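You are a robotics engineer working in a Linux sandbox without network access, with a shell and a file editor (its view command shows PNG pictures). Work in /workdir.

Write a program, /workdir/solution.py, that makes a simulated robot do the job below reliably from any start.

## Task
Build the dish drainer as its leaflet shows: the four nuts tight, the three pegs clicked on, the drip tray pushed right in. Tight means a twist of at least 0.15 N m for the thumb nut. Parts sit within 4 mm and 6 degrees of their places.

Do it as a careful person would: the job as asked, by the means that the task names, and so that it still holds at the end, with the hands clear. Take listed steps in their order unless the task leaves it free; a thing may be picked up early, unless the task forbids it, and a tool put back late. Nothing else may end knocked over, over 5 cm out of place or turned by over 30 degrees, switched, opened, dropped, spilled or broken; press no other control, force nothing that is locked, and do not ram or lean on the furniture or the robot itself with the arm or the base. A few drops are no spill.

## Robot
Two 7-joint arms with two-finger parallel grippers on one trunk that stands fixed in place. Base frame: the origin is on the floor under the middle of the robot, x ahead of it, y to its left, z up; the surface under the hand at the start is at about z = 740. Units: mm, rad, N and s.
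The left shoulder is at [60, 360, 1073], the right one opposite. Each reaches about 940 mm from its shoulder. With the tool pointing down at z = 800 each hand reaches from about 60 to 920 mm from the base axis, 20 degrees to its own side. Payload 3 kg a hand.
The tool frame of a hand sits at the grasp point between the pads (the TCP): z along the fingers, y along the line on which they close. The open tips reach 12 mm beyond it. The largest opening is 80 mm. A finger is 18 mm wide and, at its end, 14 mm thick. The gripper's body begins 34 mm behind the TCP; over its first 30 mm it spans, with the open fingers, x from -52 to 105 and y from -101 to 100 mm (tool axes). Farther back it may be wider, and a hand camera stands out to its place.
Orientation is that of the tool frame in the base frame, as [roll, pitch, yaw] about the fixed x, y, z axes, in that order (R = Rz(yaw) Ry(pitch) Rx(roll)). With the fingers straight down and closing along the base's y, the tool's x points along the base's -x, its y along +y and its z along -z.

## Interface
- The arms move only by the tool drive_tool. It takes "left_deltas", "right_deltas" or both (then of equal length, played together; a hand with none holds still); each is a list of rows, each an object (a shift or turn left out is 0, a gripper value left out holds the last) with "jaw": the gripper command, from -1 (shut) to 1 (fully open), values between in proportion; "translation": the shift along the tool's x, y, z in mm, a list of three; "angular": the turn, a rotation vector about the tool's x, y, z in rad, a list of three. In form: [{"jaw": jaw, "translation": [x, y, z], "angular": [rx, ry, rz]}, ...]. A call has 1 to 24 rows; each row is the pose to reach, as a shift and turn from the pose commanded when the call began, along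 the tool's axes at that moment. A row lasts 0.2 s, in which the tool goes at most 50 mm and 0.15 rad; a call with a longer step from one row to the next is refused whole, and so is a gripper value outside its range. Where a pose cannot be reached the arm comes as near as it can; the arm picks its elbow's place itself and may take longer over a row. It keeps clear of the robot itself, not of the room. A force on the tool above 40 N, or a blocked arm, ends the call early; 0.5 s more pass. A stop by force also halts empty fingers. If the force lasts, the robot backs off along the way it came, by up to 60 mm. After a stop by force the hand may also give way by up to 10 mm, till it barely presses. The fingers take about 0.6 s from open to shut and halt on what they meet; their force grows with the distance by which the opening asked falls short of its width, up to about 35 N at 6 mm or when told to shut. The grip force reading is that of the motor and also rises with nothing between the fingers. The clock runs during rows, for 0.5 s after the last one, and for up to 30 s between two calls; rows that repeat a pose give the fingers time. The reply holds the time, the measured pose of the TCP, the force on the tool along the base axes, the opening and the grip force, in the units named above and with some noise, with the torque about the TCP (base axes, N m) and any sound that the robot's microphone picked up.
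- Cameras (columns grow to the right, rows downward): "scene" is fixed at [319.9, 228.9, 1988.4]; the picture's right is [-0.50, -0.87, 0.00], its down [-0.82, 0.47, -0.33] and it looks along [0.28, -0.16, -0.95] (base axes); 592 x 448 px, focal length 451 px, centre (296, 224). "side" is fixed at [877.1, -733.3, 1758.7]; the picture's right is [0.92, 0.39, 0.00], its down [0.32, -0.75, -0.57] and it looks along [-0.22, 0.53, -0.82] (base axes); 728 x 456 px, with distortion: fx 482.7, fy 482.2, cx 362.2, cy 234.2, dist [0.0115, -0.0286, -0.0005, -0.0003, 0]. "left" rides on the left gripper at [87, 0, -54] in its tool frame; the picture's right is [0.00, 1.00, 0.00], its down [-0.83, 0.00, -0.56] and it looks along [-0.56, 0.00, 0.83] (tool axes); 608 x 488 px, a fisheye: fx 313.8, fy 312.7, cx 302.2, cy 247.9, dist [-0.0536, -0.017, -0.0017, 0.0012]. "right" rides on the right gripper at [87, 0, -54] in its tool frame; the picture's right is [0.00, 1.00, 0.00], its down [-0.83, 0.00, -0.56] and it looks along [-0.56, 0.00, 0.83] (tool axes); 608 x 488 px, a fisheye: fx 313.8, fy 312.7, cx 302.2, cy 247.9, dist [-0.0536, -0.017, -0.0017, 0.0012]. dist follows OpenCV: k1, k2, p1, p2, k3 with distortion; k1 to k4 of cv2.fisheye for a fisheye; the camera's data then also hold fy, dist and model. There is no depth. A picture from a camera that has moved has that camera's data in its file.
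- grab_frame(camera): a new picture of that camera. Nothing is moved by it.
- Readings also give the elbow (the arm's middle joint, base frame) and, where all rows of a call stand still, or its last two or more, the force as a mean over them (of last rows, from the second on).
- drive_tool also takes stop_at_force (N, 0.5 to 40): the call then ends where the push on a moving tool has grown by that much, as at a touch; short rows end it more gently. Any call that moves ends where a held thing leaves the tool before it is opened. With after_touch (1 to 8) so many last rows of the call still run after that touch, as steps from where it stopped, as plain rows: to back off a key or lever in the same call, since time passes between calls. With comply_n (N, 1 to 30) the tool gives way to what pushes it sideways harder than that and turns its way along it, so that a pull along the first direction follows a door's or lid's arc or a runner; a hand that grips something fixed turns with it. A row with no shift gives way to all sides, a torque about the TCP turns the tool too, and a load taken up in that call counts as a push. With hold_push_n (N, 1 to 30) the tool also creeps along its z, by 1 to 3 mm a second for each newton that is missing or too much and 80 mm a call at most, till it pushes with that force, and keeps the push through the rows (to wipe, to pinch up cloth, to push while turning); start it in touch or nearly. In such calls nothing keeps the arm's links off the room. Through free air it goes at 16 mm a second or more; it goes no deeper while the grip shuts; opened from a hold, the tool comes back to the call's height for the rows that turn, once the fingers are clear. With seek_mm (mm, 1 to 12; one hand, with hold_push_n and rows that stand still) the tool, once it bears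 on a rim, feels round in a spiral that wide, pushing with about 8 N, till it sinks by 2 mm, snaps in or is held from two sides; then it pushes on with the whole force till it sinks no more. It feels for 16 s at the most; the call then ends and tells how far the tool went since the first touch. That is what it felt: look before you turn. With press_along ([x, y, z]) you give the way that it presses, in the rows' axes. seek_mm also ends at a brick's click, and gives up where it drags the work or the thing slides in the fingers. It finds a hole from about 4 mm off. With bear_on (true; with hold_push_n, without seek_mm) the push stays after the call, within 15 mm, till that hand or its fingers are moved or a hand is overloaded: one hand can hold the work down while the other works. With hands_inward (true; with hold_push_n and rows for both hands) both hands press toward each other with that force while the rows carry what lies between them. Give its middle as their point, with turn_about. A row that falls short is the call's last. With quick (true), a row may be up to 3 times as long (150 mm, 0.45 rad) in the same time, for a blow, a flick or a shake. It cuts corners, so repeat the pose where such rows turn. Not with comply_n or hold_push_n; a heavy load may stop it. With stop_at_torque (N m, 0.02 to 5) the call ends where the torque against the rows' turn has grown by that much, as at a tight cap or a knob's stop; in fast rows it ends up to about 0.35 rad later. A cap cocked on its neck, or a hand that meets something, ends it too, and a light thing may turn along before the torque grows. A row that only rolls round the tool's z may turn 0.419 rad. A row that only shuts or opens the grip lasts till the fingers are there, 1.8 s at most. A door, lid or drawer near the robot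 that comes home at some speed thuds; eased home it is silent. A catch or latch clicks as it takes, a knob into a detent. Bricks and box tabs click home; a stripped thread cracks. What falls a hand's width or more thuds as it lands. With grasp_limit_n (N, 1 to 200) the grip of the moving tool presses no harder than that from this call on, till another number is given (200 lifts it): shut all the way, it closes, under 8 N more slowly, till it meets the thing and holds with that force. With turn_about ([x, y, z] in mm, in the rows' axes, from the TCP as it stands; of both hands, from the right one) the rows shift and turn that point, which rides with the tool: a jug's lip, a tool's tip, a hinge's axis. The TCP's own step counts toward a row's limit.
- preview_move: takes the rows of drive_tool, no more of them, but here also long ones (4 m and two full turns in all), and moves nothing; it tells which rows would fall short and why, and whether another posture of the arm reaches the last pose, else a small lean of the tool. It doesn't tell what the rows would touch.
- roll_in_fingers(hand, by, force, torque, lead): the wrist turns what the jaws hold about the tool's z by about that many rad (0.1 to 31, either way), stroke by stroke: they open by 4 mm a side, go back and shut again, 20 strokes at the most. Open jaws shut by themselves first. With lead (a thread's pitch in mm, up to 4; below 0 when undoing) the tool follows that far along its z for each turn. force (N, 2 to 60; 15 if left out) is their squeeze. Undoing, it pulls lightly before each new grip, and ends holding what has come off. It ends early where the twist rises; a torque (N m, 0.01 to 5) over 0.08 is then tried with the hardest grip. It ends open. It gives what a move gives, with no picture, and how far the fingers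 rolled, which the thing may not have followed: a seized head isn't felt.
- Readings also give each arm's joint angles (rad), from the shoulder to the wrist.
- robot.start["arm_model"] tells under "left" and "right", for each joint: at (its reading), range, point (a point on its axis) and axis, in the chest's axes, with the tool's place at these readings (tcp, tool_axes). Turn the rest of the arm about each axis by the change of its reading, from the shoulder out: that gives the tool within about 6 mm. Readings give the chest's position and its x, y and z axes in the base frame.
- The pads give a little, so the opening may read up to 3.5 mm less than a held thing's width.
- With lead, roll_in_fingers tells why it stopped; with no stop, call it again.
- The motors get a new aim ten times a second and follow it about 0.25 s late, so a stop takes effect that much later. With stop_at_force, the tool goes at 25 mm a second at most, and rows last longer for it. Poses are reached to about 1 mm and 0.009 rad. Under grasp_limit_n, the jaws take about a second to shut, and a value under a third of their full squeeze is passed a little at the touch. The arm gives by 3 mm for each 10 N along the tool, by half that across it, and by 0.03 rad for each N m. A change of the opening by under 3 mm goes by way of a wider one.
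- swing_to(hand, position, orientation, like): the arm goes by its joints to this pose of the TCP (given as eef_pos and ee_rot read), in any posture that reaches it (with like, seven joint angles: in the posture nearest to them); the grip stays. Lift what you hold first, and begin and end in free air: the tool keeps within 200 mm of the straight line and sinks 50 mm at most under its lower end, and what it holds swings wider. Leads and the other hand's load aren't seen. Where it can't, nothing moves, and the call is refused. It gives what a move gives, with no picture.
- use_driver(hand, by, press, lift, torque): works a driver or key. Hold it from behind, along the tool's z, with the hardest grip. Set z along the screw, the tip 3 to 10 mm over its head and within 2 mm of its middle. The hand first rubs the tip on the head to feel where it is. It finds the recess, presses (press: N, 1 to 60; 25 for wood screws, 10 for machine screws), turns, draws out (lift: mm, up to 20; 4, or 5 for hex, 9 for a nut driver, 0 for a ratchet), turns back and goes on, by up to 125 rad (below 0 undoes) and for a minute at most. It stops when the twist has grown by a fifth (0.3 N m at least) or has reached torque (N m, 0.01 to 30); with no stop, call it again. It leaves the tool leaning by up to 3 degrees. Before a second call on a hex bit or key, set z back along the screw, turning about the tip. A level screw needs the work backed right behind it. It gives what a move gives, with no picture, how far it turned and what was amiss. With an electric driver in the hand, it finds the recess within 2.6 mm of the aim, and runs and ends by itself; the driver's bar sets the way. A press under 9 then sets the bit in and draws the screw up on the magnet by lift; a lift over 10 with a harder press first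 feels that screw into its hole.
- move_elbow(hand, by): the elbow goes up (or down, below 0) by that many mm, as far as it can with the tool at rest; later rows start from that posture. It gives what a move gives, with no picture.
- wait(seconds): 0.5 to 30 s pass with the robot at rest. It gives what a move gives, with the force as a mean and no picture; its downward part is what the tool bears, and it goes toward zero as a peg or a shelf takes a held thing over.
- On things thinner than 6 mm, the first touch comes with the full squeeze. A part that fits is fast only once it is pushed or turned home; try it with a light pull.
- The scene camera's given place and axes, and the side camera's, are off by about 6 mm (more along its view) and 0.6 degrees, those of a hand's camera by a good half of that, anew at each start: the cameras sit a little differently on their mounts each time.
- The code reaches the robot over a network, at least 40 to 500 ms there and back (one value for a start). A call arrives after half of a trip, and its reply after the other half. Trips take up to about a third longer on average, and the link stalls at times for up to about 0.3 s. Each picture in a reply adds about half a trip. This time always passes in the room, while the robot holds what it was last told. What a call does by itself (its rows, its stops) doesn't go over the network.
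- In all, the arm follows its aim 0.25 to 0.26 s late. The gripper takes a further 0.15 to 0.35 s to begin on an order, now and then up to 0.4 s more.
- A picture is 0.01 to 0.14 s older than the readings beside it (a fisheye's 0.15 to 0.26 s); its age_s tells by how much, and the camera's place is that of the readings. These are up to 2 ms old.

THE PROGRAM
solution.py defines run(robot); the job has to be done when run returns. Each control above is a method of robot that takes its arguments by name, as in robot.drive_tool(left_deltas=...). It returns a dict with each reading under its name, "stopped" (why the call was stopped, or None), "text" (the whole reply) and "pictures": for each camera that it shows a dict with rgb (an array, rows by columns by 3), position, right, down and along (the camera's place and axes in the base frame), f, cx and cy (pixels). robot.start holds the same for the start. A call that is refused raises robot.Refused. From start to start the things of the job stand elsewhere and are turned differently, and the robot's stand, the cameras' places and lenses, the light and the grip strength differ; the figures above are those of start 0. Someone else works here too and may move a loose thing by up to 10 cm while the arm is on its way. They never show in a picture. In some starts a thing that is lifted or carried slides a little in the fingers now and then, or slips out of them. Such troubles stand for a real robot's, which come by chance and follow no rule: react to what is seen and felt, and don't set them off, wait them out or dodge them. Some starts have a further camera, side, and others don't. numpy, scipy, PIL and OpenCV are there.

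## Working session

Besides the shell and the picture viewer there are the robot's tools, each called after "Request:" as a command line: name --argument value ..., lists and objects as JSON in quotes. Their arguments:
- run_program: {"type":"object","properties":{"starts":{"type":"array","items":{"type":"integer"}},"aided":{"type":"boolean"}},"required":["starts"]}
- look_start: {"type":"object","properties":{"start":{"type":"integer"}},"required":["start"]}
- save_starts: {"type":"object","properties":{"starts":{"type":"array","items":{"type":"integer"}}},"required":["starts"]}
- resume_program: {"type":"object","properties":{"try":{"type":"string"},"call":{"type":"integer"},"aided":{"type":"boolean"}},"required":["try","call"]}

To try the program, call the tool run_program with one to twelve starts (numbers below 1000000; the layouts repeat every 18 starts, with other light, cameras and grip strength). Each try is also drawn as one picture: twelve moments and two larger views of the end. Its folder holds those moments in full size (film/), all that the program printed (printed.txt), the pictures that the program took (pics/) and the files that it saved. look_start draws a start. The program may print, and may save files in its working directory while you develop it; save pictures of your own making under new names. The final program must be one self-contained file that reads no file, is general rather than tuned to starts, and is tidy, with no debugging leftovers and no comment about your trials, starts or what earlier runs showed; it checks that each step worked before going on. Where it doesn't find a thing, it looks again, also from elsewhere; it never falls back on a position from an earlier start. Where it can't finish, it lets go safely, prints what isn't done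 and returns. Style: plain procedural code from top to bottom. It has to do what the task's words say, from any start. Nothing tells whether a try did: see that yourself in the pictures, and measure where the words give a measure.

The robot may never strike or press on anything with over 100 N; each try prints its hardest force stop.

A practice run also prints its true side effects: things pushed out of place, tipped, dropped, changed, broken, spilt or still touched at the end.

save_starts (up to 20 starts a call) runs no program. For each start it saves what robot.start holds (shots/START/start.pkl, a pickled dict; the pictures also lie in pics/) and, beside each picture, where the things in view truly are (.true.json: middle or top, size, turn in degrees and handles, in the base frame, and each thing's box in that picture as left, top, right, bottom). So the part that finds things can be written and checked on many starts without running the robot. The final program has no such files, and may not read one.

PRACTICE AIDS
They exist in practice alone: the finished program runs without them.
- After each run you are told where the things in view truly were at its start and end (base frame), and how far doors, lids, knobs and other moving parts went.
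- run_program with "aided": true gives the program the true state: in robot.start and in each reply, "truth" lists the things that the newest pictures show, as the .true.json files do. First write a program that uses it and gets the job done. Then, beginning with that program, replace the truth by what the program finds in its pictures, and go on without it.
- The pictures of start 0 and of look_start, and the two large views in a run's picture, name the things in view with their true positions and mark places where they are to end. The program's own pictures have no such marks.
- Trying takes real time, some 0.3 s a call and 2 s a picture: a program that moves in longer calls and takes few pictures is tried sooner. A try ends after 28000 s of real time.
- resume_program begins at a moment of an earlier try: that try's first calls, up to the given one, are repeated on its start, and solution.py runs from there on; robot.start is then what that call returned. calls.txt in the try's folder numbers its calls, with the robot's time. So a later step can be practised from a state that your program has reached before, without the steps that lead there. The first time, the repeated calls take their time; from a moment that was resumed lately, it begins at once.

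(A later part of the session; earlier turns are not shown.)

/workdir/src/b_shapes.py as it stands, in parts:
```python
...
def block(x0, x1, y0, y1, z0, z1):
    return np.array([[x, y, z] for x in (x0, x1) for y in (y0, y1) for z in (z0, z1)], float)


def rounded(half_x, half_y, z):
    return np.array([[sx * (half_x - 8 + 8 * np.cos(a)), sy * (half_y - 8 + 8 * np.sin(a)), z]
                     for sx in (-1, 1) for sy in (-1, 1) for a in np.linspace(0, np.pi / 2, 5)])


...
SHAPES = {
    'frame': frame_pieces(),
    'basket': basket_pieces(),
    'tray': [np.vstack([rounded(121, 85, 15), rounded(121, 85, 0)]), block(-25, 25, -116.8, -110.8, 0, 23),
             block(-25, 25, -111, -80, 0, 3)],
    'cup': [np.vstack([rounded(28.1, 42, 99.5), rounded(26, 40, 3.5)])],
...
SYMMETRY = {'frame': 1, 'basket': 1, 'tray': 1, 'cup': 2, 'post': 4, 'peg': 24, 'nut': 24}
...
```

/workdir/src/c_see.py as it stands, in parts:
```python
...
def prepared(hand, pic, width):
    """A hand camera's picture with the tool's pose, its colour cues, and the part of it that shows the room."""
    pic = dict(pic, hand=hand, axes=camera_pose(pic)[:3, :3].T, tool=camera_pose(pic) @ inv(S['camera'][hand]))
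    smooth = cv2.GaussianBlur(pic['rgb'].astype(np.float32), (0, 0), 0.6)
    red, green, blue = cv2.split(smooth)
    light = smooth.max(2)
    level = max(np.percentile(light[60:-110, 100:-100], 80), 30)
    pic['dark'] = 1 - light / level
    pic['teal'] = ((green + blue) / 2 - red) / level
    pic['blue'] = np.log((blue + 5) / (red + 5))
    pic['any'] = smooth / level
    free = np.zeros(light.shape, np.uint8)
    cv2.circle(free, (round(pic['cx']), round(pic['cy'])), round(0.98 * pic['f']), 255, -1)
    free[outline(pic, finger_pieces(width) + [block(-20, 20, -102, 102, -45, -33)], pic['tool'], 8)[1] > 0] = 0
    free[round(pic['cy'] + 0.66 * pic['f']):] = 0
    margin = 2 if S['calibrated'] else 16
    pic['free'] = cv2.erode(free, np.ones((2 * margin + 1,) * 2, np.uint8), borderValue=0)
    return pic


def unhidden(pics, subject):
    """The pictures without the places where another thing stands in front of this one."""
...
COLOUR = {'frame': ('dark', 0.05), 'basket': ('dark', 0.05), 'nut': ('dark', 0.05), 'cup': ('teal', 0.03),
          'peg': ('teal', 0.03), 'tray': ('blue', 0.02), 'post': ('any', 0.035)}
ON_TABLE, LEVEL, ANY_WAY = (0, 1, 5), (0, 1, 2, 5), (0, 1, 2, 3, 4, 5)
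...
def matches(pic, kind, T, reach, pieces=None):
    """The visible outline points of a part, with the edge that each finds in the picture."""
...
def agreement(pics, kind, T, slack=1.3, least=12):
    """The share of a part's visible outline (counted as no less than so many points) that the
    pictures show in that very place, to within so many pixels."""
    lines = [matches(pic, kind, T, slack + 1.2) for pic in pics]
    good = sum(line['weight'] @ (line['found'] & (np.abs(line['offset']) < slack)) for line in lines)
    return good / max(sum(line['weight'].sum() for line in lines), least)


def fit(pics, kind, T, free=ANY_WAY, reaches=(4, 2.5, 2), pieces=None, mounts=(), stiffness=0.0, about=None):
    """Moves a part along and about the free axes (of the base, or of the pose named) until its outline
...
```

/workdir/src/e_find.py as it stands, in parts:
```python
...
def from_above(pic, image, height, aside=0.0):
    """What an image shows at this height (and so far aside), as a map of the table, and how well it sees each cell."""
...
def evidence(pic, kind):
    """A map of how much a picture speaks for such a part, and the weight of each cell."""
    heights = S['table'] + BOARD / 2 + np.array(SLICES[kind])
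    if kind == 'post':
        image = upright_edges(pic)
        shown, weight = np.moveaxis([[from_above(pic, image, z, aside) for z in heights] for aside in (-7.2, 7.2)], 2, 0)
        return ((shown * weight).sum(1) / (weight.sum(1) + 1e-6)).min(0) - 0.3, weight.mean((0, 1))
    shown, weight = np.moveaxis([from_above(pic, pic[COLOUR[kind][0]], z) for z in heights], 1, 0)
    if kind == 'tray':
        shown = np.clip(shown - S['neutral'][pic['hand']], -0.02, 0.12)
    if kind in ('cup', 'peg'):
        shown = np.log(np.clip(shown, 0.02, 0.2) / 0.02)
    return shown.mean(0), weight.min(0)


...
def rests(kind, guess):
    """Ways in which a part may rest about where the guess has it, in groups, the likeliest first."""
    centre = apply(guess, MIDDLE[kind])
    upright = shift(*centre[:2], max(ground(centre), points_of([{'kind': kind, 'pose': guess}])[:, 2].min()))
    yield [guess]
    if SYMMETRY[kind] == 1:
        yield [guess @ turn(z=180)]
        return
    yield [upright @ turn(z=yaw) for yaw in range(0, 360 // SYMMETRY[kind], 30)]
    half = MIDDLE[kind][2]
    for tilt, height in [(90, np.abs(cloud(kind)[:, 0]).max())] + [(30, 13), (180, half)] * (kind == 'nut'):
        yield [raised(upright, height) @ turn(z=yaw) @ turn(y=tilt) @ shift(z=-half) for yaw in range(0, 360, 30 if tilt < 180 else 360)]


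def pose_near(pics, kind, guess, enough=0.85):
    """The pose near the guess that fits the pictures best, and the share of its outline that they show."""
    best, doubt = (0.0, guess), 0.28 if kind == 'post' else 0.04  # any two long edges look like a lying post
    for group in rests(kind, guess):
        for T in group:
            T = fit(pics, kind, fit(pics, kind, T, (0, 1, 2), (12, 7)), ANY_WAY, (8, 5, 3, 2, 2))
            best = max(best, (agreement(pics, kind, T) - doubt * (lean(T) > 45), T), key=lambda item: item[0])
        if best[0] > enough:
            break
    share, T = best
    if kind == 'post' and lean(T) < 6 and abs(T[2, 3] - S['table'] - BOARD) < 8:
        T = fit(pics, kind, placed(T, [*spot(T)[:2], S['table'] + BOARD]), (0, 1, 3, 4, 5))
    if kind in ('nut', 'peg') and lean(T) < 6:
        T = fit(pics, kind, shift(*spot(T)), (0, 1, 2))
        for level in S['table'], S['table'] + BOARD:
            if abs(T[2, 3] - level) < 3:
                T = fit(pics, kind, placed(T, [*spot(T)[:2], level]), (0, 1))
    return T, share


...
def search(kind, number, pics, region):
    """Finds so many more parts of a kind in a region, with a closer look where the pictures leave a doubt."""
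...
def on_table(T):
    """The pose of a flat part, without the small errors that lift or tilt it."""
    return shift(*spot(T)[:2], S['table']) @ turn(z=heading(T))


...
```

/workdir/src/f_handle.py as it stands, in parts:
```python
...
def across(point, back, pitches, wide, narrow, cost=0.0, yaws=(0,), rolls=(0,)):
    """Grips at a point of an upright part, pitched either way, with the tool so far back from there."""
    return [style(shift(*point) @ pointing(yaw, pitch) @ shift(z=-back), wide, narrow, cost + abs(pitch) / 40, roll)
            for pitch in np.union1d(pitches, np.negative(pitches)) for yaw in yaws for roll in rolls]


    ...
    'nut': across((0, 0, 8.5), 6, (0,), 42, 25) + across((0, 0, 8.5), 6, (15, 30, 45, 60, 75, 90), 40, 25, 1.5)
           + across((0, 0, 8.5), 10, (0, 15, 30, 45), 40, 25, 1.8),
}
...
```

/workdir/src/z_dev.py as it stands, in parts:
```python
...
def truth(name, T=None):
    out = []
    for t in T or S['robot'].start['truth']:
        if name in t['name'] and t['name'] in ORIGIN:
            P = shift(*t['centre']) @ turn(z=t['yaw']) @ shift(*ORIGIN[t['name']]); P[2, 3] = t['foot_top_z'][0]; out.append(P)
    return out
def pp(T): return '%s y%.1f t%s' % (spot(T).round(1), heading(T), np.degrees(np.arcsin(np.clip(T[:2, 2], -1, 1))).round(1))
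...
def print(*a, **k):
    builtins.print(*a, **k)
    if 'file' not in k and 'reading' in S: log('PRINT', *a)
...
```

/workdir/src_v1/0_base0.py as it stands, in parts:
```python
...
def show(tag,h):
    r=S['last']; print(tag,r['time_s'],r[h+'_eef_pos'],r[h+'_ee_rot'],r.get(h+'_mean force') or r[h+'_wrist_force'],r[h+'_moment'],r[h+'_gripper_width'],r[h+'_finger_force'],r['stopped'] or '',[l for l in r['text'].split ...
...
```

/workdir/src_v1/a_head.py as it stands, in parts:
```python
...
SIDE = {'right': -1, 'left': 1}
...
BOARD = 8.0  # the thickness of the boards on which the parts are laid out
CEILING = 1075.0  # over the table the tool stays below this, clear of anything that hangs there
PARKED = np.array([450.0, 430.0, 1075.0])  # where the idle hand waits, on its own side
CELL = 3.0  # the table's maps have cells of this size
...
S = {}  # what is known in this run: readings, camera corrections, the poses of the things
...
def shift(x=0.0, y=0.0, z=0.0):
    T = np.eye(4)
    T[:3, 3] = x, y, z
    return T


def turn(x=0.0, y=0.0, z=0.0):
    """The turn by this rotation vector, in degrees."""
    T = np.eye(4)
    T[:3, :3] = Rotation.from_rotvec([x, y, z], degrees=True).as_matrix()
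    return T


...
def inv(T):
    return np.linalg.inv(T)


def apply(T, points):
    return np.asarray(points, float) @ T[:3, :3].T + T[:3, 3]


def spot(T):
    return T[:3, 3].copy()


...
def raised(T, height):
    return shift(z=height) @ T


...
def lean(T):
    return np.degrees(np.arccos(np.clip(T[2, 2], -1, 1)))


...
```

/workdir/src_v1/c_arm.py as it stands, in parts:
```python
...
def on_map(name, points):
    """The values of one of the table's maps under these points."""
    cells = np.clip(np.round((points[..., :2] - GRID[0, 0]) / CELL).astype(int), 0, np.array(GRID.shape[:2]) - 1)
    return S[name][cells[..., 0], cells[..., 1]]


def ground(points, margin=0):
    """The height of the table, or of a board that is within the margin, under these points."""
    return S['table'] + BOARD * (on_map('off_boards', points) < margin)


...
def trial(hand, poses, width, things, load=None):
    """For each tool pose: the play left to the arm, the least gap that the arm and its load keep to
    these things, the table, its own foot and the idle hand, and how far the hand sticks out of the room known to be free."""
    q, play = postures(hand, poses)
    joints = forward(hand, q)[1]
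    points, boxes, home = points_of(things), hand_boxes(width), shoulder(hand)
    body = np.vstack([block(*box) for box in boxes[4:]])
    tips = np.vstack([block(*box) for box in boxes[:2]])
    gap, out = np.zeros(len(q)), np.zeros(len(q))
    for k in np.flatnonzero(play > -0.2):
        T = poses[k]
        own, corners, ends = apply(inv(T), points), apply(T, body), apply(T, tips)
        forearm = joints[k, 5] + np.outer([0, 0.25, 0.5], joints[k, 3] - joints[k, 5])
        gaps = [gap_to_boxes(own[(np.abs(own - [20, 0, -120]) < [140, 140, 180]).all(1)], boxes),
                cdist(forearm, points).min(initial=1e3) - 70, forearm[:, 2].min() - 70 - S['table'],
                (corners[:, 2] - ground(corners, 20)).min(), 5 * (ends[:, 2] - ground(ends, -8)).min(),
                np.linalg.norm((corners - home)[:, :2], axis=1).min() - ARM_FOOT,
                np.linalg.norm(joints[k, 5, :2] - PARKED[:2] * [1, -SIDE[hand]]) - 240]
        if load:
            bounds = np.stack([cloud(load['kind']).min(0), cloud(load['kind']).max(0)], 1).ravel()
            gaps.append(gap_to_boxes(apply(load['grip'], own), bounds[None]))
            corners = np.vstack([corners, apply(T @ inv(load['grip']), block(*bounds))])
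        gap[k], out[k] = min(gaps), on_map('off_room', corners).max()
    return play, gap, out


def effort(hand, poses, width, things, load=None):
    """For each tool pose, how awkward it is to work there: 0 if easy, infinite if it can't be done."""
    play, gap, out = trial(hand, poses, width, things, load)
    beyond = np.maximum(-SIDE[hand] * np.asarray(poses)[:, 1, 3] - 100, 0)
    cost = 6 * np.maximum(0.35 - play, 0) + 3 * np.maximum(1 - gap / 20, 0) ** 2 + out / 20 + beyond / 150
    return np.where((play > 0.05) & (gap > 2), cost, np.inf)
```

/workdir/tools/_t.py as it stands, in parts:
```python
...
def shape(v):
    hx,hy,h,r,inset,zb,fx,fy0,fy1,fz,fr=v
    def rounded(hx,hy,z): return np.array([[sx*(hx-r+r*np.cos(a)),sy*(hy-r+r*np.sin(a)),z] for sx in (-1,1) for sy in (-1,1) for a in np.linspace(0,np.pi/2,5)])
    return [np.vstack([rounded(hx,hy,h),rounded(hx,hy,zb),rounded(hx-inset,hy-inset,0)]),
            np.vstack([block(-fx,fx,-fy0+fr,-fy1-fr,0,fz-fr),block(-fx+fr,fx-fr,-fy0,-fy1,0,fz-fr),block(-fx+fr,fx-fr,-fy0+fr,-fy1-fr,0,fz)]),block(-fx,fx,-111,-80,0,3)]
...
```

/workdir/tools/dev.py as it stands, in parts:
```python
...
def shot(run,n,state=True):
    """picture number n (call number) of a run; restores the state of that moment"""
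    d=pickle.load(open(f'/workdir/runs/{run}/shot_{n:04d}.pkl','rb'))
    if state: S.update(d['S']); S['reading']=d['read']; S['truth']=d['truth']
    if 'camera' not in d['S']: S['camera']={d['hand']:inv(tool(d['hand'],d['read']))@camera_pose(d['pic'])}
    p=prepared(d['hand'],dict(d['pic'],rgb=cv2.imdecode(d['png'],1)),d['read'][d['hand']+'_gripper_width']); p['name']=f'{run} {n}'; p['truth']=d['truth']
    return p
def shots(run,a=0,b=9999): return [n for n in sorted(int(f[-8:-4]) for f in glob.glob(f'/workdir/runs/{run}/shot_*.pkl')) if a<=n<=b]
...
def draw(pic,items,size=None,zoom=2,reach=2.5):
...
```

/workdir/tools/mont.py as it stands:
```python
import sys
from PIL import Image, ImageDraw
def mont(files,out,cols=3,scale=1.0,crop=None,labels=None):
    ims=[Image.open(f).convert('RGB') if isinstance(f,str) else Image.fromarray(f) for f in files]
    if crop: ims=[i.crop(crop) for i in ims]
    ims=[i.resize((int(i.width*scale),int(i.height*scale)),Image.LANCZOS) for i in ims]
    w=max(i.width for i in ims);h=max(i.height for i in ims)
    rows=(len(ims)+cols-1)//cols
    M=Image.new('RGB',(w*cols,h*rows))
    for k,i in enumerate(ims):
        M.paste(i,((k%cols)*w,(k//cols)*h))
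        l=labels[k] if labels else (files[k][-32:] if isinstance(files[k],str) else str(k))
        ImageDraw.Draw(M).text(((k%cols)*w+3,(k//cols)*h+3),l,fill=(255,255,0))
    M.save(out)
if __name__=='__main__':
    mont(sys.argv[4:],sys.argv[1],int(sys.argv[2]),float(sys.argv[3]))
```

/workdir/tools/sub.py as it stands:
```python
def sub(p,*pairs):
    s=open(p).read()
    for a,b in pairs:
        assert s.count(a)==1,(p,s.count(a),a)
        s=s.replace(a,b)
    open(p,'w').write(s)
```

```bash
cd /workdir && cat > tools/_t2.py <<'EOF'
exec(open('tools/_t.py').read().split('sol.COLOUR')[0])
SHAPES['tray']=shape([121,85,15.4,8,2,2.4,25,116.8,111.5,23.5,1])
rng=np.random.default_rng(0)
_m=sol.matches
def fb(pic,kind,T,reach,pieces=None):
    sol.COLOUR['tray']=('blue',0.02); a=_m(pic,kind,T,reach,pieces)
    sol.COLOUR['tray']=('any',FB); b=_m(pic,kind,T,reach,pieces)
    return dict(a,offset=np.where(a['found'],a['offset'],b['offset']),found=a['found']|b['found'])
for name,k1,k2,th in (('blue',1,0,0.02),('mix',1,0.1,0.02),('mix',1,0.2,0.02),('mix',1,0.35,0.02),('mix',1,0.2,0.012),('fb',1,0,0.05)):
    sol.matches=fb if name=='fb' else _m; FB=th
    sol.COLOUR['tray']=('blue' if name=='blue' else 'mix',th); res=[]
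    for run,ns,pics,T0,m in D:
        S['mount']=m
        for p in pics: p['mix']=np.dstack([p['blue']*k1,p['any'].mean(2)*k2])
        G=shift(*rng.normal(0,2,2))@T0@turn(z=rng.normal(0,1))
        out=[]
        for g in (G,G@turn(z=180)):
            T=fit(pics,'tray',fit(pics,'tray',g,(0,1,2),(12,7)),ANY_WAY,(8,5,3,2,2)); out.append((agreement(pics,'tray',T),T))
        T=out[0][1]; e=apply(T,[0,0,15])-apply(T0,[0,0,15])
        res.append([out[0][0],out[0][0]-out[1][0],np.linalg.norm(e[:2]),abs(e[2]),lean(T),agreement(pics,'tray',shift(15,15)@T0)])
    res=np.array(res); print(name,k1,k2,th,'mean',res.mean(0),'min',res.min(0)[:2],'max',res.max(0)[2:])
EOF
OMP_NUM_THREADS=1 python tools/_t2.py
```

```text
20
blue 1 0 0.02 mean [0.84 0.11 0.94 0.91 0.45 0.05] min [ 0.62 -0.23] max [2.27 3.22 1.75 0.18]
mix 1 0.1 0.02 mean [0.86 0.08 0.89 0.95 0.47 0.15] min [ 0.62 -0.19] max [2.28 3.33 1.81 0.29]
mix 1 0.2 0.02 mean [0.88 0.1  0.91 0.84 0.57 0.16] min [ 0.69 -0.21] max [2.28 3.33 1.81 0.29]
mix 1 0.35 0.02 mean [0.87 0.09 1.01 1.06 0.82 0.16] min [ 0.65 -0.22] max [3.25 3.29 1.85 0.29]
mix 1 0.2 0.012 mean [0.89 0.1  0.91 0.84 0.6  0.22] min [ 0.7  -0.21] max [2.27 3.32 1.86 0.38]
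fb 1 0 0.05 mean [0.88 0.1  0.91 0.95 0.46 0.17] min [ 0.71 -0.18] max [2.27 3.19 1.81 0.36]
```

```bash
cd /workdir && cat > tools/_t2.py <<'EOF'
exec(open('tools/_t.py').read().split('sol.COLOUR')[0])
SHAPES['tray']=shape([121,85,15.4,8,2,2.4,25,116.8,111.5,23.5,1])
rng=np.random.default_rng(0)
sol.COLOUR['tray']=('mix',0.018); ims=[]
for run,ns,pics,T0,m in D:
    S['mount']=m
    for p in pics: p['mix']=np.dstack([p['blue'],p['any'].mean(2)*0.2])
    G=shift(*rng.normal(0,2,2))@T0@turn(z=rng.normal(0,1))
    out=[]
    for g in (G,G@turn(z=180)):
        T=fit(pics,'tray',fit(pics,'tray',g,(0,1,2),(12,7)),ANY_WAY,(8,5,3,2,2)); 
        T2=fit(pics,'tray',g,ON_TABLE,(12,7,5,3,2,2))
        hs=[matches(p,'tray',T2,3,[1,2]) for p in pics]; 
        out.append((agreement(pics,'tray',T),T,agreement(pics,'tray',T2),T2,sum(h['found'].sum() for h in hs)/max(1,sum(len(h['found']) for h in hs)),sum(len(h['found']) for h in hs)))
    T=out[0][1]; T2=out[0][3]
    print(run,ns,'%.2f %.2f'%(out[0][0],out[1][0]),spot(inv(T0)@T).round(1),'%.1f'%lean(T),'| flat %.2f %.2f'%(out[0][2],out[1][2]),spot(inv(T0)@T2).round(1),'handle %.2f(%d) %.2f(%d)'%(out[0][4],out[0][5],out[1][4],out[1][5]))
    if out[0][0]<out[1][0]+0.02: ims+=[draw(p,[('tray',T)],zoom=1) for p in pics]
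rows=[np.hstack((ims+[ims[0]*0]*3)[k:k+2]) for k in range(0,min(len(ims),6),2)]
cv2.imwrite('view/a.png',np.vstack(rows)[...,::-1])
EOF
OMP_NUM_THREADS=1 python tools/_t2.py
```

```text
20
022_start12 [76, 78] 0.95 0.83 [-0.5  0.3  0.1] 0.2 | flat 0.95 0.83 [-0.4  0.3  0. ] handle 1.00(84) 0.23(88)
022_start3 [63, 65] 0.94 0.84 [-0.2  0.3 -0.2] 0.2 | flat 0.94 0.84 [-0.3  0.3  0. ] handle 0.99(91) 0.21(89)
022_start3 [72, 74] 0.94 0.81 [-0.1  0.2 -1.1] 0.2 | flat 0.91 0.82 [-0.4  0.5  0. ] handle 0.95(91) 0.17(89)
022_start3 [96, 98] 0.81 0.70 [-0.3  0.  -2.4] 1.3 | flat 0.88 0.75 [-0.8  0.5  0. ] handle 0.92(86) 0.08(93)
023_start1 [74, 76] 0.93 0.83 [ 0.6 -0.6 -1. ] 1.0 | flat 0.81 0.71 [ 0.8 -0.9  0. ] handle 1.00(99) 0.17(82)
023_start12 [65, 67] 0.98 0.83 [-0.6  0.3  0.6] 0.2 | flat 0.96 0.83 [-0.4  0.2  0. ] handle 1.00(83) 0.18(89)
023_start3 [71, 73] 0.92 0.82 [ 0.   0.3 -0.1] 0.2 | flat 0.92 0.82 [-0.   0.3  0. ] handle 0.96(91) 0.16(91)
023_start8 [76, 78] 0.94 0.81 [0.  0.4 1.1] 0.4 | flat 0.92 0.77 [-0.2  0.7  0. ] handle 0.99(104) 0.03(80)
026_start1 [68, 70] 0.91 0.82 [ 0.8 -0.7 -0.7] 0.8 | flat 0.87 0.76 [ 0.8 -0.9  0. ] handle 1.00(101) 0.18(84)
026_start1 [86, 88] 0.75 0.68 [-1.2 -1.   1.1] 0.3 | flat 0.81 0.73 [-0.9 -0.7  0. ] handle 1.00(88) 0.03(61)
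026_start1 [95, 97] 0.80 0.83 [-0.4 -0.2  0.9] 0.9 | flat 0.83 0.68 [-0.4 -0.   0. ] handle 0.93(103) 0.00(80)
026_start12 [64, 66] 0.98 0.84 [-0.5  0.5  0.8] 0.3 | flat 0.97 0.84 [-0.2  0.3  0. ] handle 1.00(84) 0.25(89)
026_start12 [84, 86] 0.69 0.90 [-2.1 -0.4  3.3] 1.8 | flat 0.94 0.89 [-0.7  0.5  0. ] handle 1.00(83) 1.00(66)
026_start12 [106, 108] 0.94 0.78 [-0.5  0.3 -0.1] 0.4 | flat 0.90 0.75 [-0.5  0.2  0. ] handle 1.00(98) 0.00(83)
026_start3 [63, 65] 0.89 0.76 [-0.1  0.2 -0.6] 0.4 | flat 0.93 0.83 [-0.2  0.3  0. ] handle 0.96(91) 0.19(91)
026_start3 [84, 86] 0.83 0.77 [-0.9  1.5 -1.3] 0.2 | flat 0.76 0.66 [-1.1  1.   0. ] handle 0.87(104) 0.00(88)
026_start3 [89, 91] 0.86 0.79 [-0.6  1.2 -0.7] 0.5 | flat 0.80 0.70 [-1.  1.  0.] handle 0.86(103) 0.00(89)
026_start3 [163, 165] 0.85 0.79 [-1.3  1.1  0. ] 0.5 | flat 0.80 0.68 [-1.6  1.1  0. ] handle 0.92(104) 0.01(96)
026_start6 [94, 96] 0.83 0.72 [-1.1 -1.  -0.1] 1.3 | flat 0.80 0.71 [ 0.5 -0.5  0. ] handle 1.00(107) 0.17(84)
026_start6 [129, 131] 0.90 0.78 [ 0.1 -0.6 -0.8] 0.4 | flat 0.88 0.76 [-0.2 -0.9  0. ] handle 0.65(107) 0.01(83)
```

```bash
cd /workdir && cat tools/sub.py && python - <<'EOF'
import sys; sys.path.insert(0,'tools')
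from sub import sub
sub('src/b_shapes.py',("""    'tray': [np.vstack([rounded(121, 85, 15), rounded(121, 85, 0)]), block(-25, 25, -116.8, -110.8, 0, 23),
             block(-25, 25, -111, -80, 0, 3)],""","""    'tray': [np.vstack([rounded(121, 85, 15.3), rounded(121, 85, 2.4), rounded(119, 83, 0)]),
             np.vstack([block(-25, 25, -116.8, -111.5, 0, 22), block(-24, 24, -115.8, -112.5, 0, 23.5)]), block(-25, 25, -112, -80, 0, 3)],"""))
sub('src/c_see.py',("""    pic['any'] = smooth / level
""","""    pic['slate'] = np.dstack([pic['blue'], 0.2 * light / level])
    pic['any'] = smooth / level
"""),("'tray': ('blue', 0.02)","'tray': ('slate', 0.018)"))
sub('src/e_find.py',("""pic[COLOUR[kind][0]], z) for z in heights], 1, 0)""","""image, z) for z in heights], 1, 0)"""),
("""    shown, weight = np.moveaxis([from_above(pic, image, z) for""","""    image = pic['blue' if kind == 'tray' else COLOUR[kind][0]]
    shown, weight = np.moveaxis([from_above(pic, image, z) for"""),
("""    yield [guess]
    if SYMMETRY[kind] == 1:
        yield [guess @ turn(z=180)]
        return
    yield [upright""","""    yield [guess]
    yield [upright"""),
("""def pose_near(pics, kind, guess, enough=0.85):
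    \"\"\"The pose near the guess that fits the pictures best, and the share of its outline that they show.\"\"\"
""","""def flat_pose_near(pics, kind, guess):
    \"\"\"The pose of the frame, the tray or the basket, on the table or a board and either way round.\"\"\"
    poses = [fit(pics, kind, T, ON_TABLE, (12, 7, 4, 3)) for T in (guess, on_table(guess), raised(on_table(guess), BOARD))]
    for flips in ((0,), (0, 180)):
        poses = [fit(pics, kind, T @ turn(z=flip), ANY_WAY, (4, 3, 2), stiffness=2) for T in poses for flip in flips]
        poses = [max(poses, key=lambda T: agreement(pics, kind, T, 2))]
    return poses[0], agreement(pics, kind, poses[0])


def pose_near(pics, kind, guess, enough=0.85):
    \"\"\"The pose near the guess that fits the pictures best, and the share of its outline that they show.\"\"\"
    if SYMMETRY[kind] == 1:
        return flat_pose_near(pics, kind, guess)
"""))
EOF
./mk.sh /tmp/m0.py; cat > tools/_t2.py <<'EOF'
from dev import *
import re
rng=np.random.default_rng(0)
NAME={'tray':'drip tray','frame':'drainer frame','basket':'upper basket'}
for kind in NAME:
  for run in sorted(os.listdir('runs')):
    if not glob.glob(f'runs/{run}/shot_*'): continue
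    f=f'runs/{run}/dev.log' if os.path.exists(f'runs/{run}/dev.log') else f'runs/{run}/printed.txt'
    for l in open(f):
        if 'located '+kind not in l or (kind!='tray' and not run.startswith('026')): continue
        n=int(re.search(r'#(\d+)',l).group(1)); ns=shots(run,0,n)[-2:]
        pics=[shot(run,n) for n in ns]; T0=truth(NAME[kind],pics[-1]['truth'])[0]
        t=[x for x in S['things'] if x['kind']==kind][0]; t['pose']=T0; pics=unhidden(pics,t)
        out=[]; t0=time.time()
        for fl in (0,180):
            G=shift(*rng.normal(0,2.5,3))@T0@turn(z=rng.normal(0,1.5)+fl)
            T,s=pose_near(pics,kind,G); out.append('%.2f %s'%(s,pp(inv(T0)@T)))
        print(kind,run[1:],ns[0],*out,'%.1fs'%(time.time()-t0))
EOF
OMP_NUM_THREADS=1 python tools/_t2.py
```

```text
def sub(p,*pairs):
    s=open(p).read()
    for a,b in pairs:
        assert s.count(a)==1,(p,s.count(a),a)
        s=s.replace(a,b)
    open(p,'w').write(s)
tray 22_start12 76 0.95 [-0.5  0.3  0.2] y-0.0 t[-0.1  0.1] 0.95 [-0.5  0.3  0.2] y-0.0 t[-0.1  0.1] 0.6s
tray 22_start3 63 0.93 [-0.2  0.3 -0.1] y-0.1 t[ 0.  -0.2] 0.93 [-0.2  0.3 -0.2] y-0.1 t[ 0.1 -0.3] 0.7s
tray 22_start3 72 0.93 [-0.1  0.2 -1.1] y-0.1 t[-0.  -0.2] 0.93 [-0.1  0.2 -1.1] y-0.1 t[-0.  -0.2] 0.6s
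tray 22_start3 96 0.86 [-0.4  0.1 -1.9] y0.1 t[ 0.1 -1. ] 0.82 [-0.3  0.1 -2.1] y0.1 t[ 0.2 -1.1] 0.7s
tray 23_start1 74 0.92 [ 0.6 -0.6 -0.9] y0.4 t[ 1.  -0.1] 0.93 [ 0.6 -0.7 -0.8] y0.4 t[ 1.  -0.2] 0.7s
tray 23_start1 179 0.95 [-0.2  1.3 -1.1] y-0.5 t[-0.1  0.4] 0.95 [-0.2  1.3 -1.1] y-0.5 t[-0.1  0.4] 0.6s
tray 23_start1 216 0.93 [ 0.1  1.1 -1.6] y0.2 t[-0.   0.6] 0.72 [ 3.9  1.2 -2. ] y0.4 t[0.7 0.8] 0.5s
tray 23_start12 65 0.98 [-0.6  0.3  0.6] y-0.1 t[0.  0.2] 0.98 [-0.6  0.3  0.6] y-0.1 t[0.  0.2] 0.4s
tray 23_start3 71 0.90 [ 0.   0.3 -0.1] y-0.1 t[ 0.1 -0.2] 0.91 [ 0.   0.3 -0.1] y-0.1 t[ 0.1 -0.2] 0.6s
tray 23_start8 76 0.94 [0.  0.5 1.2] y0.1 t[-0.   0.4] 0.94 [0.  0.5 1.2] y0.1 t[-0.   0.4] 0.5s
tray 26_start1 68 0.90 [ 0.8 -0.7 -0.6] y0.4 t[ 0.8 -0.2] 0.91 [ 0.8 -0.7 -0.6] y0.4 t[ 0.8 -0.2] 0.5s
tray 26_start1 86 0.75 [-1.2 -1.   1.2] y-0.2 t[ 0.1 -0.3] 0.75 [-1.2 -1.   1.2] y-0.2 t[ 0.1 -0.3] 0.5s
tray 26_start1 95 0.89 [-0.4  0.7 -0.9] y-0.5 t[ 0.2 -0. ] 0.89 [-0.4  0.7 -0.9] y-0.5 t[ 0.2 -0. ] 0.7s
tray 26_start12 64 0.98 [-0.5  0.5  0.8] y-0.1 t[-0.1  0.3] 0.98 [-0.5  0.5  0.8] y-0.1 t[-0.1  0.3] 0.6s
tray 26_start12 84 0.94 [-0.9  0.5  0.4] y0.3 t[-0.2 -0.1] 0.94 [-0.9  0.5  0.4] y0.3 t[-0.2 -0.1] 0.6s
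tray 26_start12 106 0.93 [-0.5  0.3  0. ] y0.5 t[0.  0.4] 0.94 [-0.5  0.3 -0.1] y0.5 t[0.  0.4] 0.6s
tray 26_start3 63 0.91 [-0.1  0.2 -0.4] y-0.1 t[ 0.  -0.3] 0.90 [-0.1  0.2 -0.4] y-0.1 t[ 0.  -0.3] 0.5s
tray 26_start3 84 0.83 [-0.7  1.8 -2. ] y0.1 t[-0.2 -0.5] 0.84 [-0.9  1.5 -1.1] y0.2 t[0.2 0. ] 0.5s
tray 26_start3 89 0.85 [-0.6  1.2 -0.7] y0.3 t[0.4 0.3] 0.81 [-0.7  1.4 -1. ] y0.2 t[ 0.1 -0. ] 0.5s
tray 26_start3 109 0.88 [-0.5  1.2 -1.1] y-0.2 t[0.6 0.5] 0.80 [-0.8  1.4 -1.4] y-0.4 t[-0.  -0.6] 0.5s
tray 26_start3 114 0.86 [-0.6  1.1 -1.1] y-0.4 t[0.2 0.4] 0.79 [-0.8  1.3 -1.4] y-0.5 t[-0.1 -0. ] 0.5s
tray 26_start3 137 0.89 [ 0.9 -1.  -0.4] y0.3 t[0.2 0.5] 0.89 [ 0.9 -1.  -0.4] y0.3 t[0.2 0.5] 0.7s
tray 26_start3 142 0.88 [ 0.9 -0.9 -0.8] y0.3 t[0.2 0.6] 0.88 [ 0.9 -0.9 -0.7] y0.3 t[0.2 0.6] 0.7s
tray 26_start3 163 0.85 [-1.5  1.3 -0.9] y0.4 t[-0.1 -0.6] 0.86 [-1.5  1.3 -0.9] y0.4 t[-0.1 -0.6] 0.7s
tray 26_start6 94 0.83 [-1.  -1.  -0.1] y0.1 t[-0.3 -1.2] 0.82 [-1.1 -1.   0.1] y0.1 t[-0.3 -1.3] 0.7s
tray 26_start6 129 0.90 [ 0.1 -0.5 -0.8] y0.2 t[-0.   0.4] 0.90 [ 0.1 -0.5 -0.8] y0.2 t[-0.   0.4] 0.4s
frame 26_start1 42 0.99 [-0.6  0.8  0.2] y0.2 t[0.1 0. ] 0.99 [-0.6  0.8  0.2] y0.2 t[0.1 0. ] 2.0s
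frame 26_start1 63 0.99 [-0.6 -0.3  0.1] y0.3 t[0.1 0.1] 0.99 [-0.6 -0.3  0.1] y0.3 t[0.1 0.1] 2.0s
frame 26_start12 42 0.99 [ 0.7 -0.2  0.1] y-0.2 t[-0.   0.1] 0.99 [ 0.7 -0.2  0.1] y-0.2 t[-0.   0.1] 2.1s
frame 26_start12 57 0.97 [0.1 0.2 0.1] y0.3 t[-0.1  0. ] 0.97 [0.1 0.2 0.1] y0.3 t[-0.1  0. ] 1.9s
frame 26_start3 42 0.97 [ 0.4 -0.2 -0.3] y0.4 t[-0. -0.] 0.97 [ 0.4 -0.2 -0.3] y0.4 t[-0. -0.] 1.8s
frame 26_start3 58 0.96 [ 0.3  0.3 -0.3] y-0.0 t[0.  0.1] 0.96 [ 0.3  0.3 -0.3] y-0.0 t[0. 0.] 1.8s
frame 26_start6 69 0.98 [-0.   0.7  0.3] y-0.3 t[0.1 0. ] 0.98 [-0.   0.7  0.3] y-0.3 t[0.1 0. ] 2.0s
frame 26_start6 87 0.99 [ 0.6 -0.3  0.1] y-0.2 t[-0. -0.] 0.99 [ 0.6 -0.3  0.1] y-0.2 t[-0. -0.] 1.9s
basket 26_start1 247 1.00 [-0.5 -0.7 -0.6] y0.0 t[-0.1 -0.1] 1.00 [-0.5 -0.7 -0.6] y0.0 t[-0.1 -0.1] 1.8s
basket 26_start12 269 1.00 [0.2 0.1 0. ] y-0.4 t[-0.   0.1] 1.00 [0.2 0.1 0. ] y-0.4 t[-0.   0.1] 1.8s
basket 26_start3 310 1.00 [-0.5  0.1 -0.1] y-0.1 t[-0.  0.] 1.00 [-0.5  0.1 -0.1] y-0.1 t[-0.  0.] 1.9s
basket 26_start6 291 1.00 [ 0.5 -1.2 -0.8] y0.2 t[-0.2 -0. ] 1.00 [ 0.5 -1.2 -0.8] y0.2 t[-0.2 -0. ] 1.8s
```

```bash
cd /workdir && grep -n "#32[6-9]\|#33[0-6]" runs/026_start6/calls.log | cut -c1-420; ls runs/026_start6 runs/026_start6/film | grep -v "shot_\|state_"; cat runs/026_start6/printed.txt | tail -30 | cut -c1-300
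```

```text
239: 832.4 #327 drive travel<park<travel<close_on<take<fetch<mount drive_tool r 17 [ -50.9   77.  -115.5] {}  [ 406.4 -359.4  934.9] F [-0.6 -1.  -0.5] M [-0.03, -0.01, -0.02] w 79.8 q [-0.04 -0.27  0.1   2.72 -0.12  0.91 -1.86] e [  57. -352. 1399.]
240: 836.5 #328 drive travel<park<travel<close_on<take<fetch<mount drive_tool r 17 [  88.6   22.3 -135.2] {}  [ 450.7 -430.8 1075.1] F [0.6 0.5 0.2] M [-0.03, 0.03, 0.01] w 79.8 q [-0.4  -0.47  0.2   2.53  0.1   1.09 -0.26] e [  -0. -315. 1393.]
241: 844.1 #329 drive travel<close_on<take<fetch<mount<fit_nut drive_tool l 13 [  55.1 -475.2  119.2] {}  [395.1 -44.4 955.7] F [ 0.6 -0.1 -0.9] M [-0.04, 0.0, 0.04] w 42.0 q [ 0.22  0.11  0.65  2.28 -0.08  0.77  1.3 ] e [ 148.  289. 1382.]
242: 848.0 #330 drive travel<close_on<take<fetch<mount<fit_nut drive_tool l 12 [ 146.8 -229.6  151.1] {}  [ 337.9 -311.8  807.5] F [-0.3  0.2 -0.3] M [0.02, 0.02, 0.0] w 42.0 q [ 0.83  0.96  0.47  1.39 -0.48  0.9   1.95] e [ 238.  114. 1194.]
243: 849.4 #331 raise_elbow travel<close_on<take<fetch<mount<fit_nut move_elbow l 0 [] {'hand': 'left', 'by': 23.86868661310882}  [ 338.2 -311.6  807.4] F [-0.7  0.   0. ] M [-0.01, 0.02, 0.01] w 42.0 q [ 0.97  0.91  0.27  1.4  -0.28  0.86  1.84] e [ 211.  104. 1202.]
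244: 853.0 #333 drive move<close_on<take<fetch<mount<fit_nut drive_tool l 9 [-0.5 -1.7 52.9] {'stop_at_force': 8} STOP stopped in row 9 (left hand): the force on the tool changed by as much as was asked; the c [ 340.8 -315.6  760.3] F [1.  0.3 0.6] M [-0.04, -0.04, 0.0] w 42.0 q [ 0.99  1.02  0.25  1.34 -0.29  0.81  1.85] e [ 213.   89. 1171.]
245: 855.0 #334 drive move<recover drive_tool l 6 [ -0.   0. -25.] {'stop_at_force': 10}  [ 340.5 -315.6  785.1] F [ 0.2 -1.  -0.6] M [0.04, 0.02, 0.01] w 42.0 q [ 0.98  0.96  0.26  1.37 -0.28  0.84  1.84] e [ 211.   98. 1187.]
246: 861.2 #335 drive travel<park<travel<views<locate<take<fetch drive_tool l 13 [-235.8  274.4 -152.5] {}  [408.2  39.7 936.6] F [ 0.8  0.2 -0.2] M [-0.01, -0.01, -0.02] w 42.0 q [ 0.54 -0.    0.22  2.46 -0.11  0.71  1.11] e [ 120.  302. 1389.]
247: 865.1 #336 drive travel<park<travel<views<locate<take<fetch drive_tool l 12 [-148.5  372.9 -110.2] {}  [ 450.6  429.2 1074. ] F [ 0.1 -0.4  0.3] M [0.0, 0.0, 0.0] w 42.0 q [ 0.2  -0.5  -0.35  2.54 -0.19  1.08 -0.02] e [ -14.  405. 1387.]
runs/026_start6:
calls.log
calls.txt
dev.log
film
film.png
pics
printed.txt
solution.py

runs/026_start6/film:
00_0s.png
01_46s.png
02_73s.png
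03_155s.png
04_198s.png
05_285s.png
06_360s.png
07_504s.png
08_631s.png
09_879s.png
10_1028s.png
11_1154s.png
Setback: the fingers met something on their way to the nut.
Setback: the left hand did not get to its place.
Setback: the left hand did not get to its place.
Setback: the left hand did not get to its place.
Setback: the left hand did not get to its place.
Not done: peg, peg, peg, nut, nut, nut, nut
```

```bash
cd /workdir && ls shots | tr '\n' ' '; ls shots/1 shots/1/pics; python tools/mont.py view/a.png 6 0.5 $(for s in $(seq 0 17); do ls shots/$s/pics/*scene.png; done)
```

```text
0 1 10 11 12 13 14 15 16 17 2 3 4 5 6 7 8 9 shots/1:
pics
start.pkl

shots/1/pics:
000_left.json
000_left.png
000_left.true.json
000_right.json
000_right.png
000_right.true.json
000_scene.json
000_scene.png
000_scene.true.json
000_side.json
000_side.png
000_side.true.json
```

View /workdir/view/a.png

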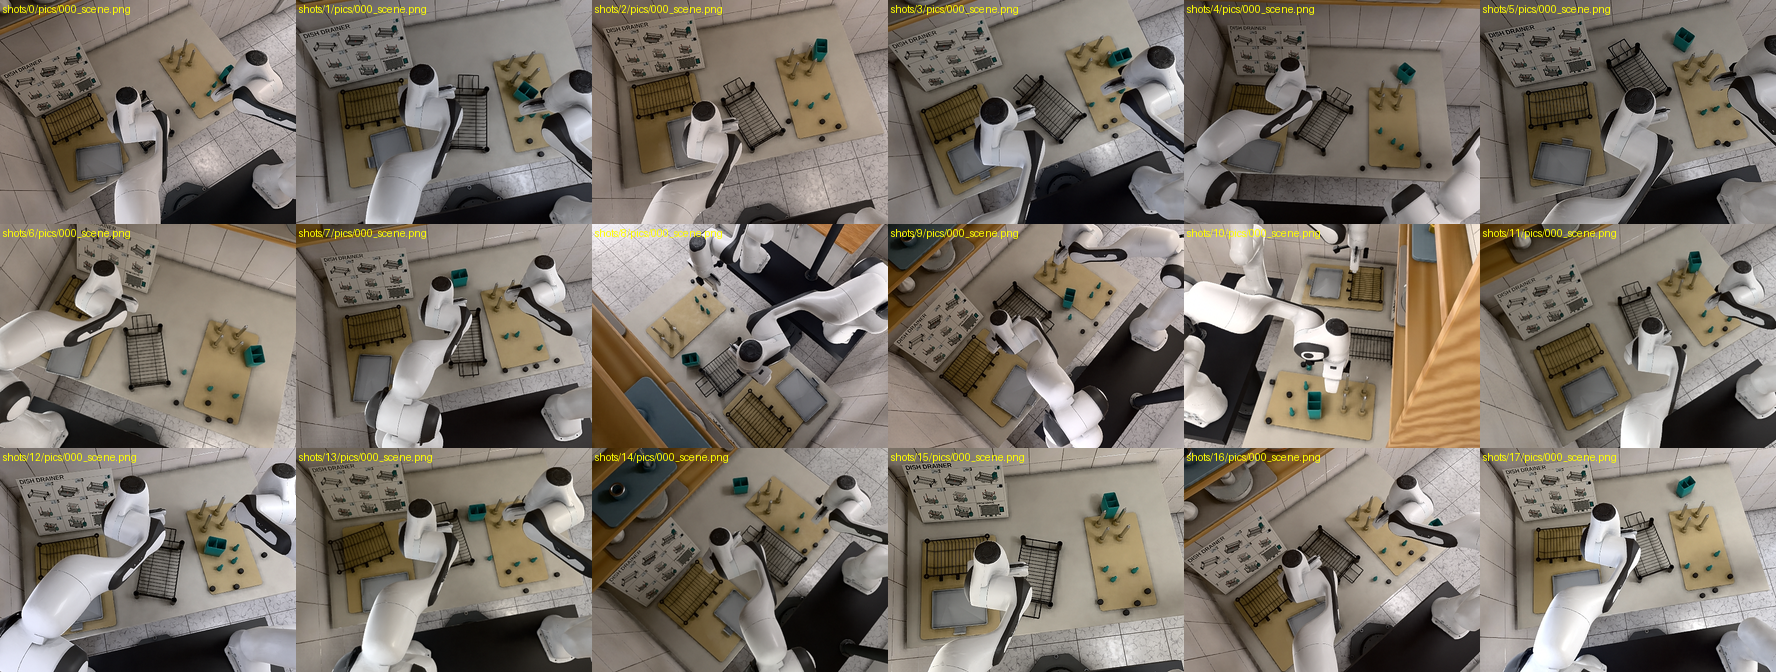

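```bash
cd /workdir && grep -n "ground(" src/[a-y]_*.py | cut -c1-170; python - <<'EOF'
import sys; sys.path.insert(0,'tools')
from sub import sub
sub('src/a_head.py',("PARKED = np.array([450.0, 430.0, 1075.0])  # where the idle hand waits, on its own side",
"PARKED = np.array([450.0, 430.0, 1180.0])  # where the idle hand waits, on its own side\nCROSSING = 290.0  # how far a hand may reach over to the other one's side"))
sub('src/c_arm.py',("""def ground(points, margin=0):
    \"\"\"The height of the table, or of a board that is within the margin, under these points.\"\"\"
    return S['table'] + BOARD * (on_map('off_boards', points) < margin)
""","""def ground(points, outside=0.01, inside=0.0):
    \"\"\"The height of the table or a board under these points, rising evenly across a board's edge between these distances from it.\"\"\"
    return S['table'] + np.interp(on_map('off_boards', points), [-inside, outside], [BOARD, 0])
"""),
("(corners[:, 2] - ground(corners, 20)).min(), 5 * (ends[:, 2] - ground(ends, -8)).min(),","(corners[:, 2] - ground(corners, 40)).min(), 5 * (ends[:, 2] - ground(ends, 7, 7)).min(),"),
("""                np.linalg.norm(joints[k, 5, :2] - PARKED[:2] * [1, -SIDE[hand]]) - 240]""",
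"""                cdist([joints[k, 5], apply(T, [0, 0, -230])], [PARKED * [1, -SIDE[hand], 1] + [0, 0, 40]]).min() - 230,
                CROSSING + SIDE[hand] * T[1, 3]]"""),
("beyond / 150","beyond / 100"))
sub('src/f_handle.py',("across((0, 0, 8.5), 10, (0, 15, 30, 45), 40, 25, 1.8)","across((0, 0, 8.5), 10, (0, 15, 30, 45), 40, 25, 2.2)"))
EOF
./mk.sh /tmp/m0.py; export OMP_NUM_THREADS=1; (python tools/fake.py 5 7 4 1 > /tmp/f1.txt 2>&1 &) ; timeout 570 python tools/fake.py 9 13 10 11 > /tmp/f2.txt 2>&1; grep -h "####\|SETBACK\|FAILED\|PLAY\|closed.*nut\|Error\|site\|set aside" /tmp/f1.txt /tmp/f2.txt | cut -c1-150
```

```text
src/c_arm.py:77:def ground(points, margin=0):
src/c_arm.py:111:                (corners[:, 2] - ground(corners, 20)).min(), 5 * (ends[:, 2] - ground(ends, -8)).min(),
src/e_find.py:101:        yield shift(*GRID[cell], ground(GRID[cell])) @ turn(z=yaw[cell])
src/e_find.py:108:    upright = shift(*centre[:2], max(ground(centre), points_of([{'kind': kind, 'pose': guess}])[:, 2].min()))
src/f_handle.py:194:        places += [shift(*GRID[cell], ground(GRID[cell])) @ turn(z=yaw) @ rest
###### 5
   0.0 #0  site [570. -42. 740.] y-90.0 t[0. 0.] ['nut']
   0.0 #0  set aside nut
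  16.7 #5    closed right nut cost 1.6 pitch 0 w 25 path 1
 337.2 #110  closed right nut cost 5.1 pitch 30 w 25 path 3
 360.7 #119  closed right nut cost 1.2 pitch 0 w 25 path 0
 434.7 #143  closed right nut cost 2.9 pitch 0 w 25 path 0
 530.1 #173  closed right nut cost 1.2 pitch 0 w 25 path 1
 609.8 #198  set aside peg
SETBACK the nut had to be given room first
 638.4 #208  set aside peg
SETBACK the nut had to be given room first
 664.4 #218  set aside peg
SETBACK the nut had to be given room first
FAILED 5
###### cpu 90.05560946464539 sim 697.2000000000008
###### 7
   0.0 #0  site [570.  98. 740.] y-90.0 t[0. 0.] []
 309.6 #102  closed left nut cost 5.2 pitch 15 w 25 path 2
 336.3 #111  closed left nut cost 1.1 pitch 0 w 25 path 0
 415.0 #136  closed right nut cost 8.4 pitch 30 w 25 path 2
 438.7 #145  closed right nut cost 1.2 pitch 0 w 25 path 0
 520.3 #171  closed left nut cost 1.8 pitch 0 w 25 path 0
 601.1 #197  set aside peg
SETBACK the nut had to be given room first
 630.6 #208  set aside peg
SETBACK the nut had to be given room first
 655.8 #218  set aside peg
SETBACK the nut had to be given room first
FAILED 7
###### cpu 119.94490671157837 sim 681.8000000000011
###### 4
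   0.0 #0  site [620. -14. 740.] y-90.0 t[0. 0.] []
###### 9
   0.0 #0  site [645.  42. 740.] y-99.0 t[0. 0.] []
 297.8 #100  closed left nut cost 2.2 pitch 0 w 25 path 2
 394.5 #131  closed left nut cost 1.3 pitch 0 w 25 path 2
 485.8 #160  closed right nut cost 5.0 pitch 15 w 25 path 1
 517.7 #171  closed right nut cost 1.1 pitch 0 w 25 path 0
 589.6 #194  set aside peg
SETBACK the nut had to be given room first
 615.4 #204  set aside peg
SETBACK the nut had to be given room first
 641.6 #214  set aside peg
SETBACK the nut had to be given room first
FAILED 9
###### cpu 93.97135353088379 sim 667.4000000000012
###### 13
   0.0 #0  site [545.  56. 740.] y-90.0 t[0. 0.] ['peg']
   0.0 #0  set aside peg
 342.3 #111  closed left nut cost 2.8 pitch 0 w 25 path 0
 433.6 #140  closed right nut cost 8.7 pitch 30 w 25 path 0
 457.3 #149  closed right nut cost 1.2 pitch 0 w 25 path 0
 543.6 #176  closed left nut cost 2.8 pitch 0 w 25 path 0
SETBACK there is no free way for the left hand
 562.1 #185  closed left nut cost 2.6 pitch 0 w 25 path 0
SETBACK there is no free way for the left hand
 580.6 #194  closed left nut cost 2.6 pitch 0 w 25 path 0
SETBACK there is no free way for the left hand
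FAILED 13
###### cpu 117.62888860702515 sim 593.6000000000007
###### 10
   0.0 #0  site [620. 140. 740.] y-90.0 t[0. 0.] []
SETBACK the post is out of reach
SETBACK the post is out of reach
SETBACK the post is out of reach
FAILED 10
###### cpu 49.96192121505737 sim 237.50000000000006
###### 11
   0.0 #0  site [570. -98. 740.] y-90.0 t[0. 0.] ['nut']
   0.0 #0  set aside nut
  11.0 #4    closed right nut cost 1.1 pitch 0 w 25 path 1
 342.9 #113  closed right nut cost 4.6 pitch 15 w 25 path 1
 367.2 #122  closed right nut cost 1.2 pitch 0 w 25 path 0
 448.6 #148  closed right nut cost 2.3 pitch 0 w 25 path 0
 546.4 #180  closed right nut cost 4.3 pitch 0 w 25 path 0
 641.3 #209  closed right nut cost 1.2 pitch 0 w 25 path 0
###### cpu 121.07250380516052 sim 800.9000000000008
```

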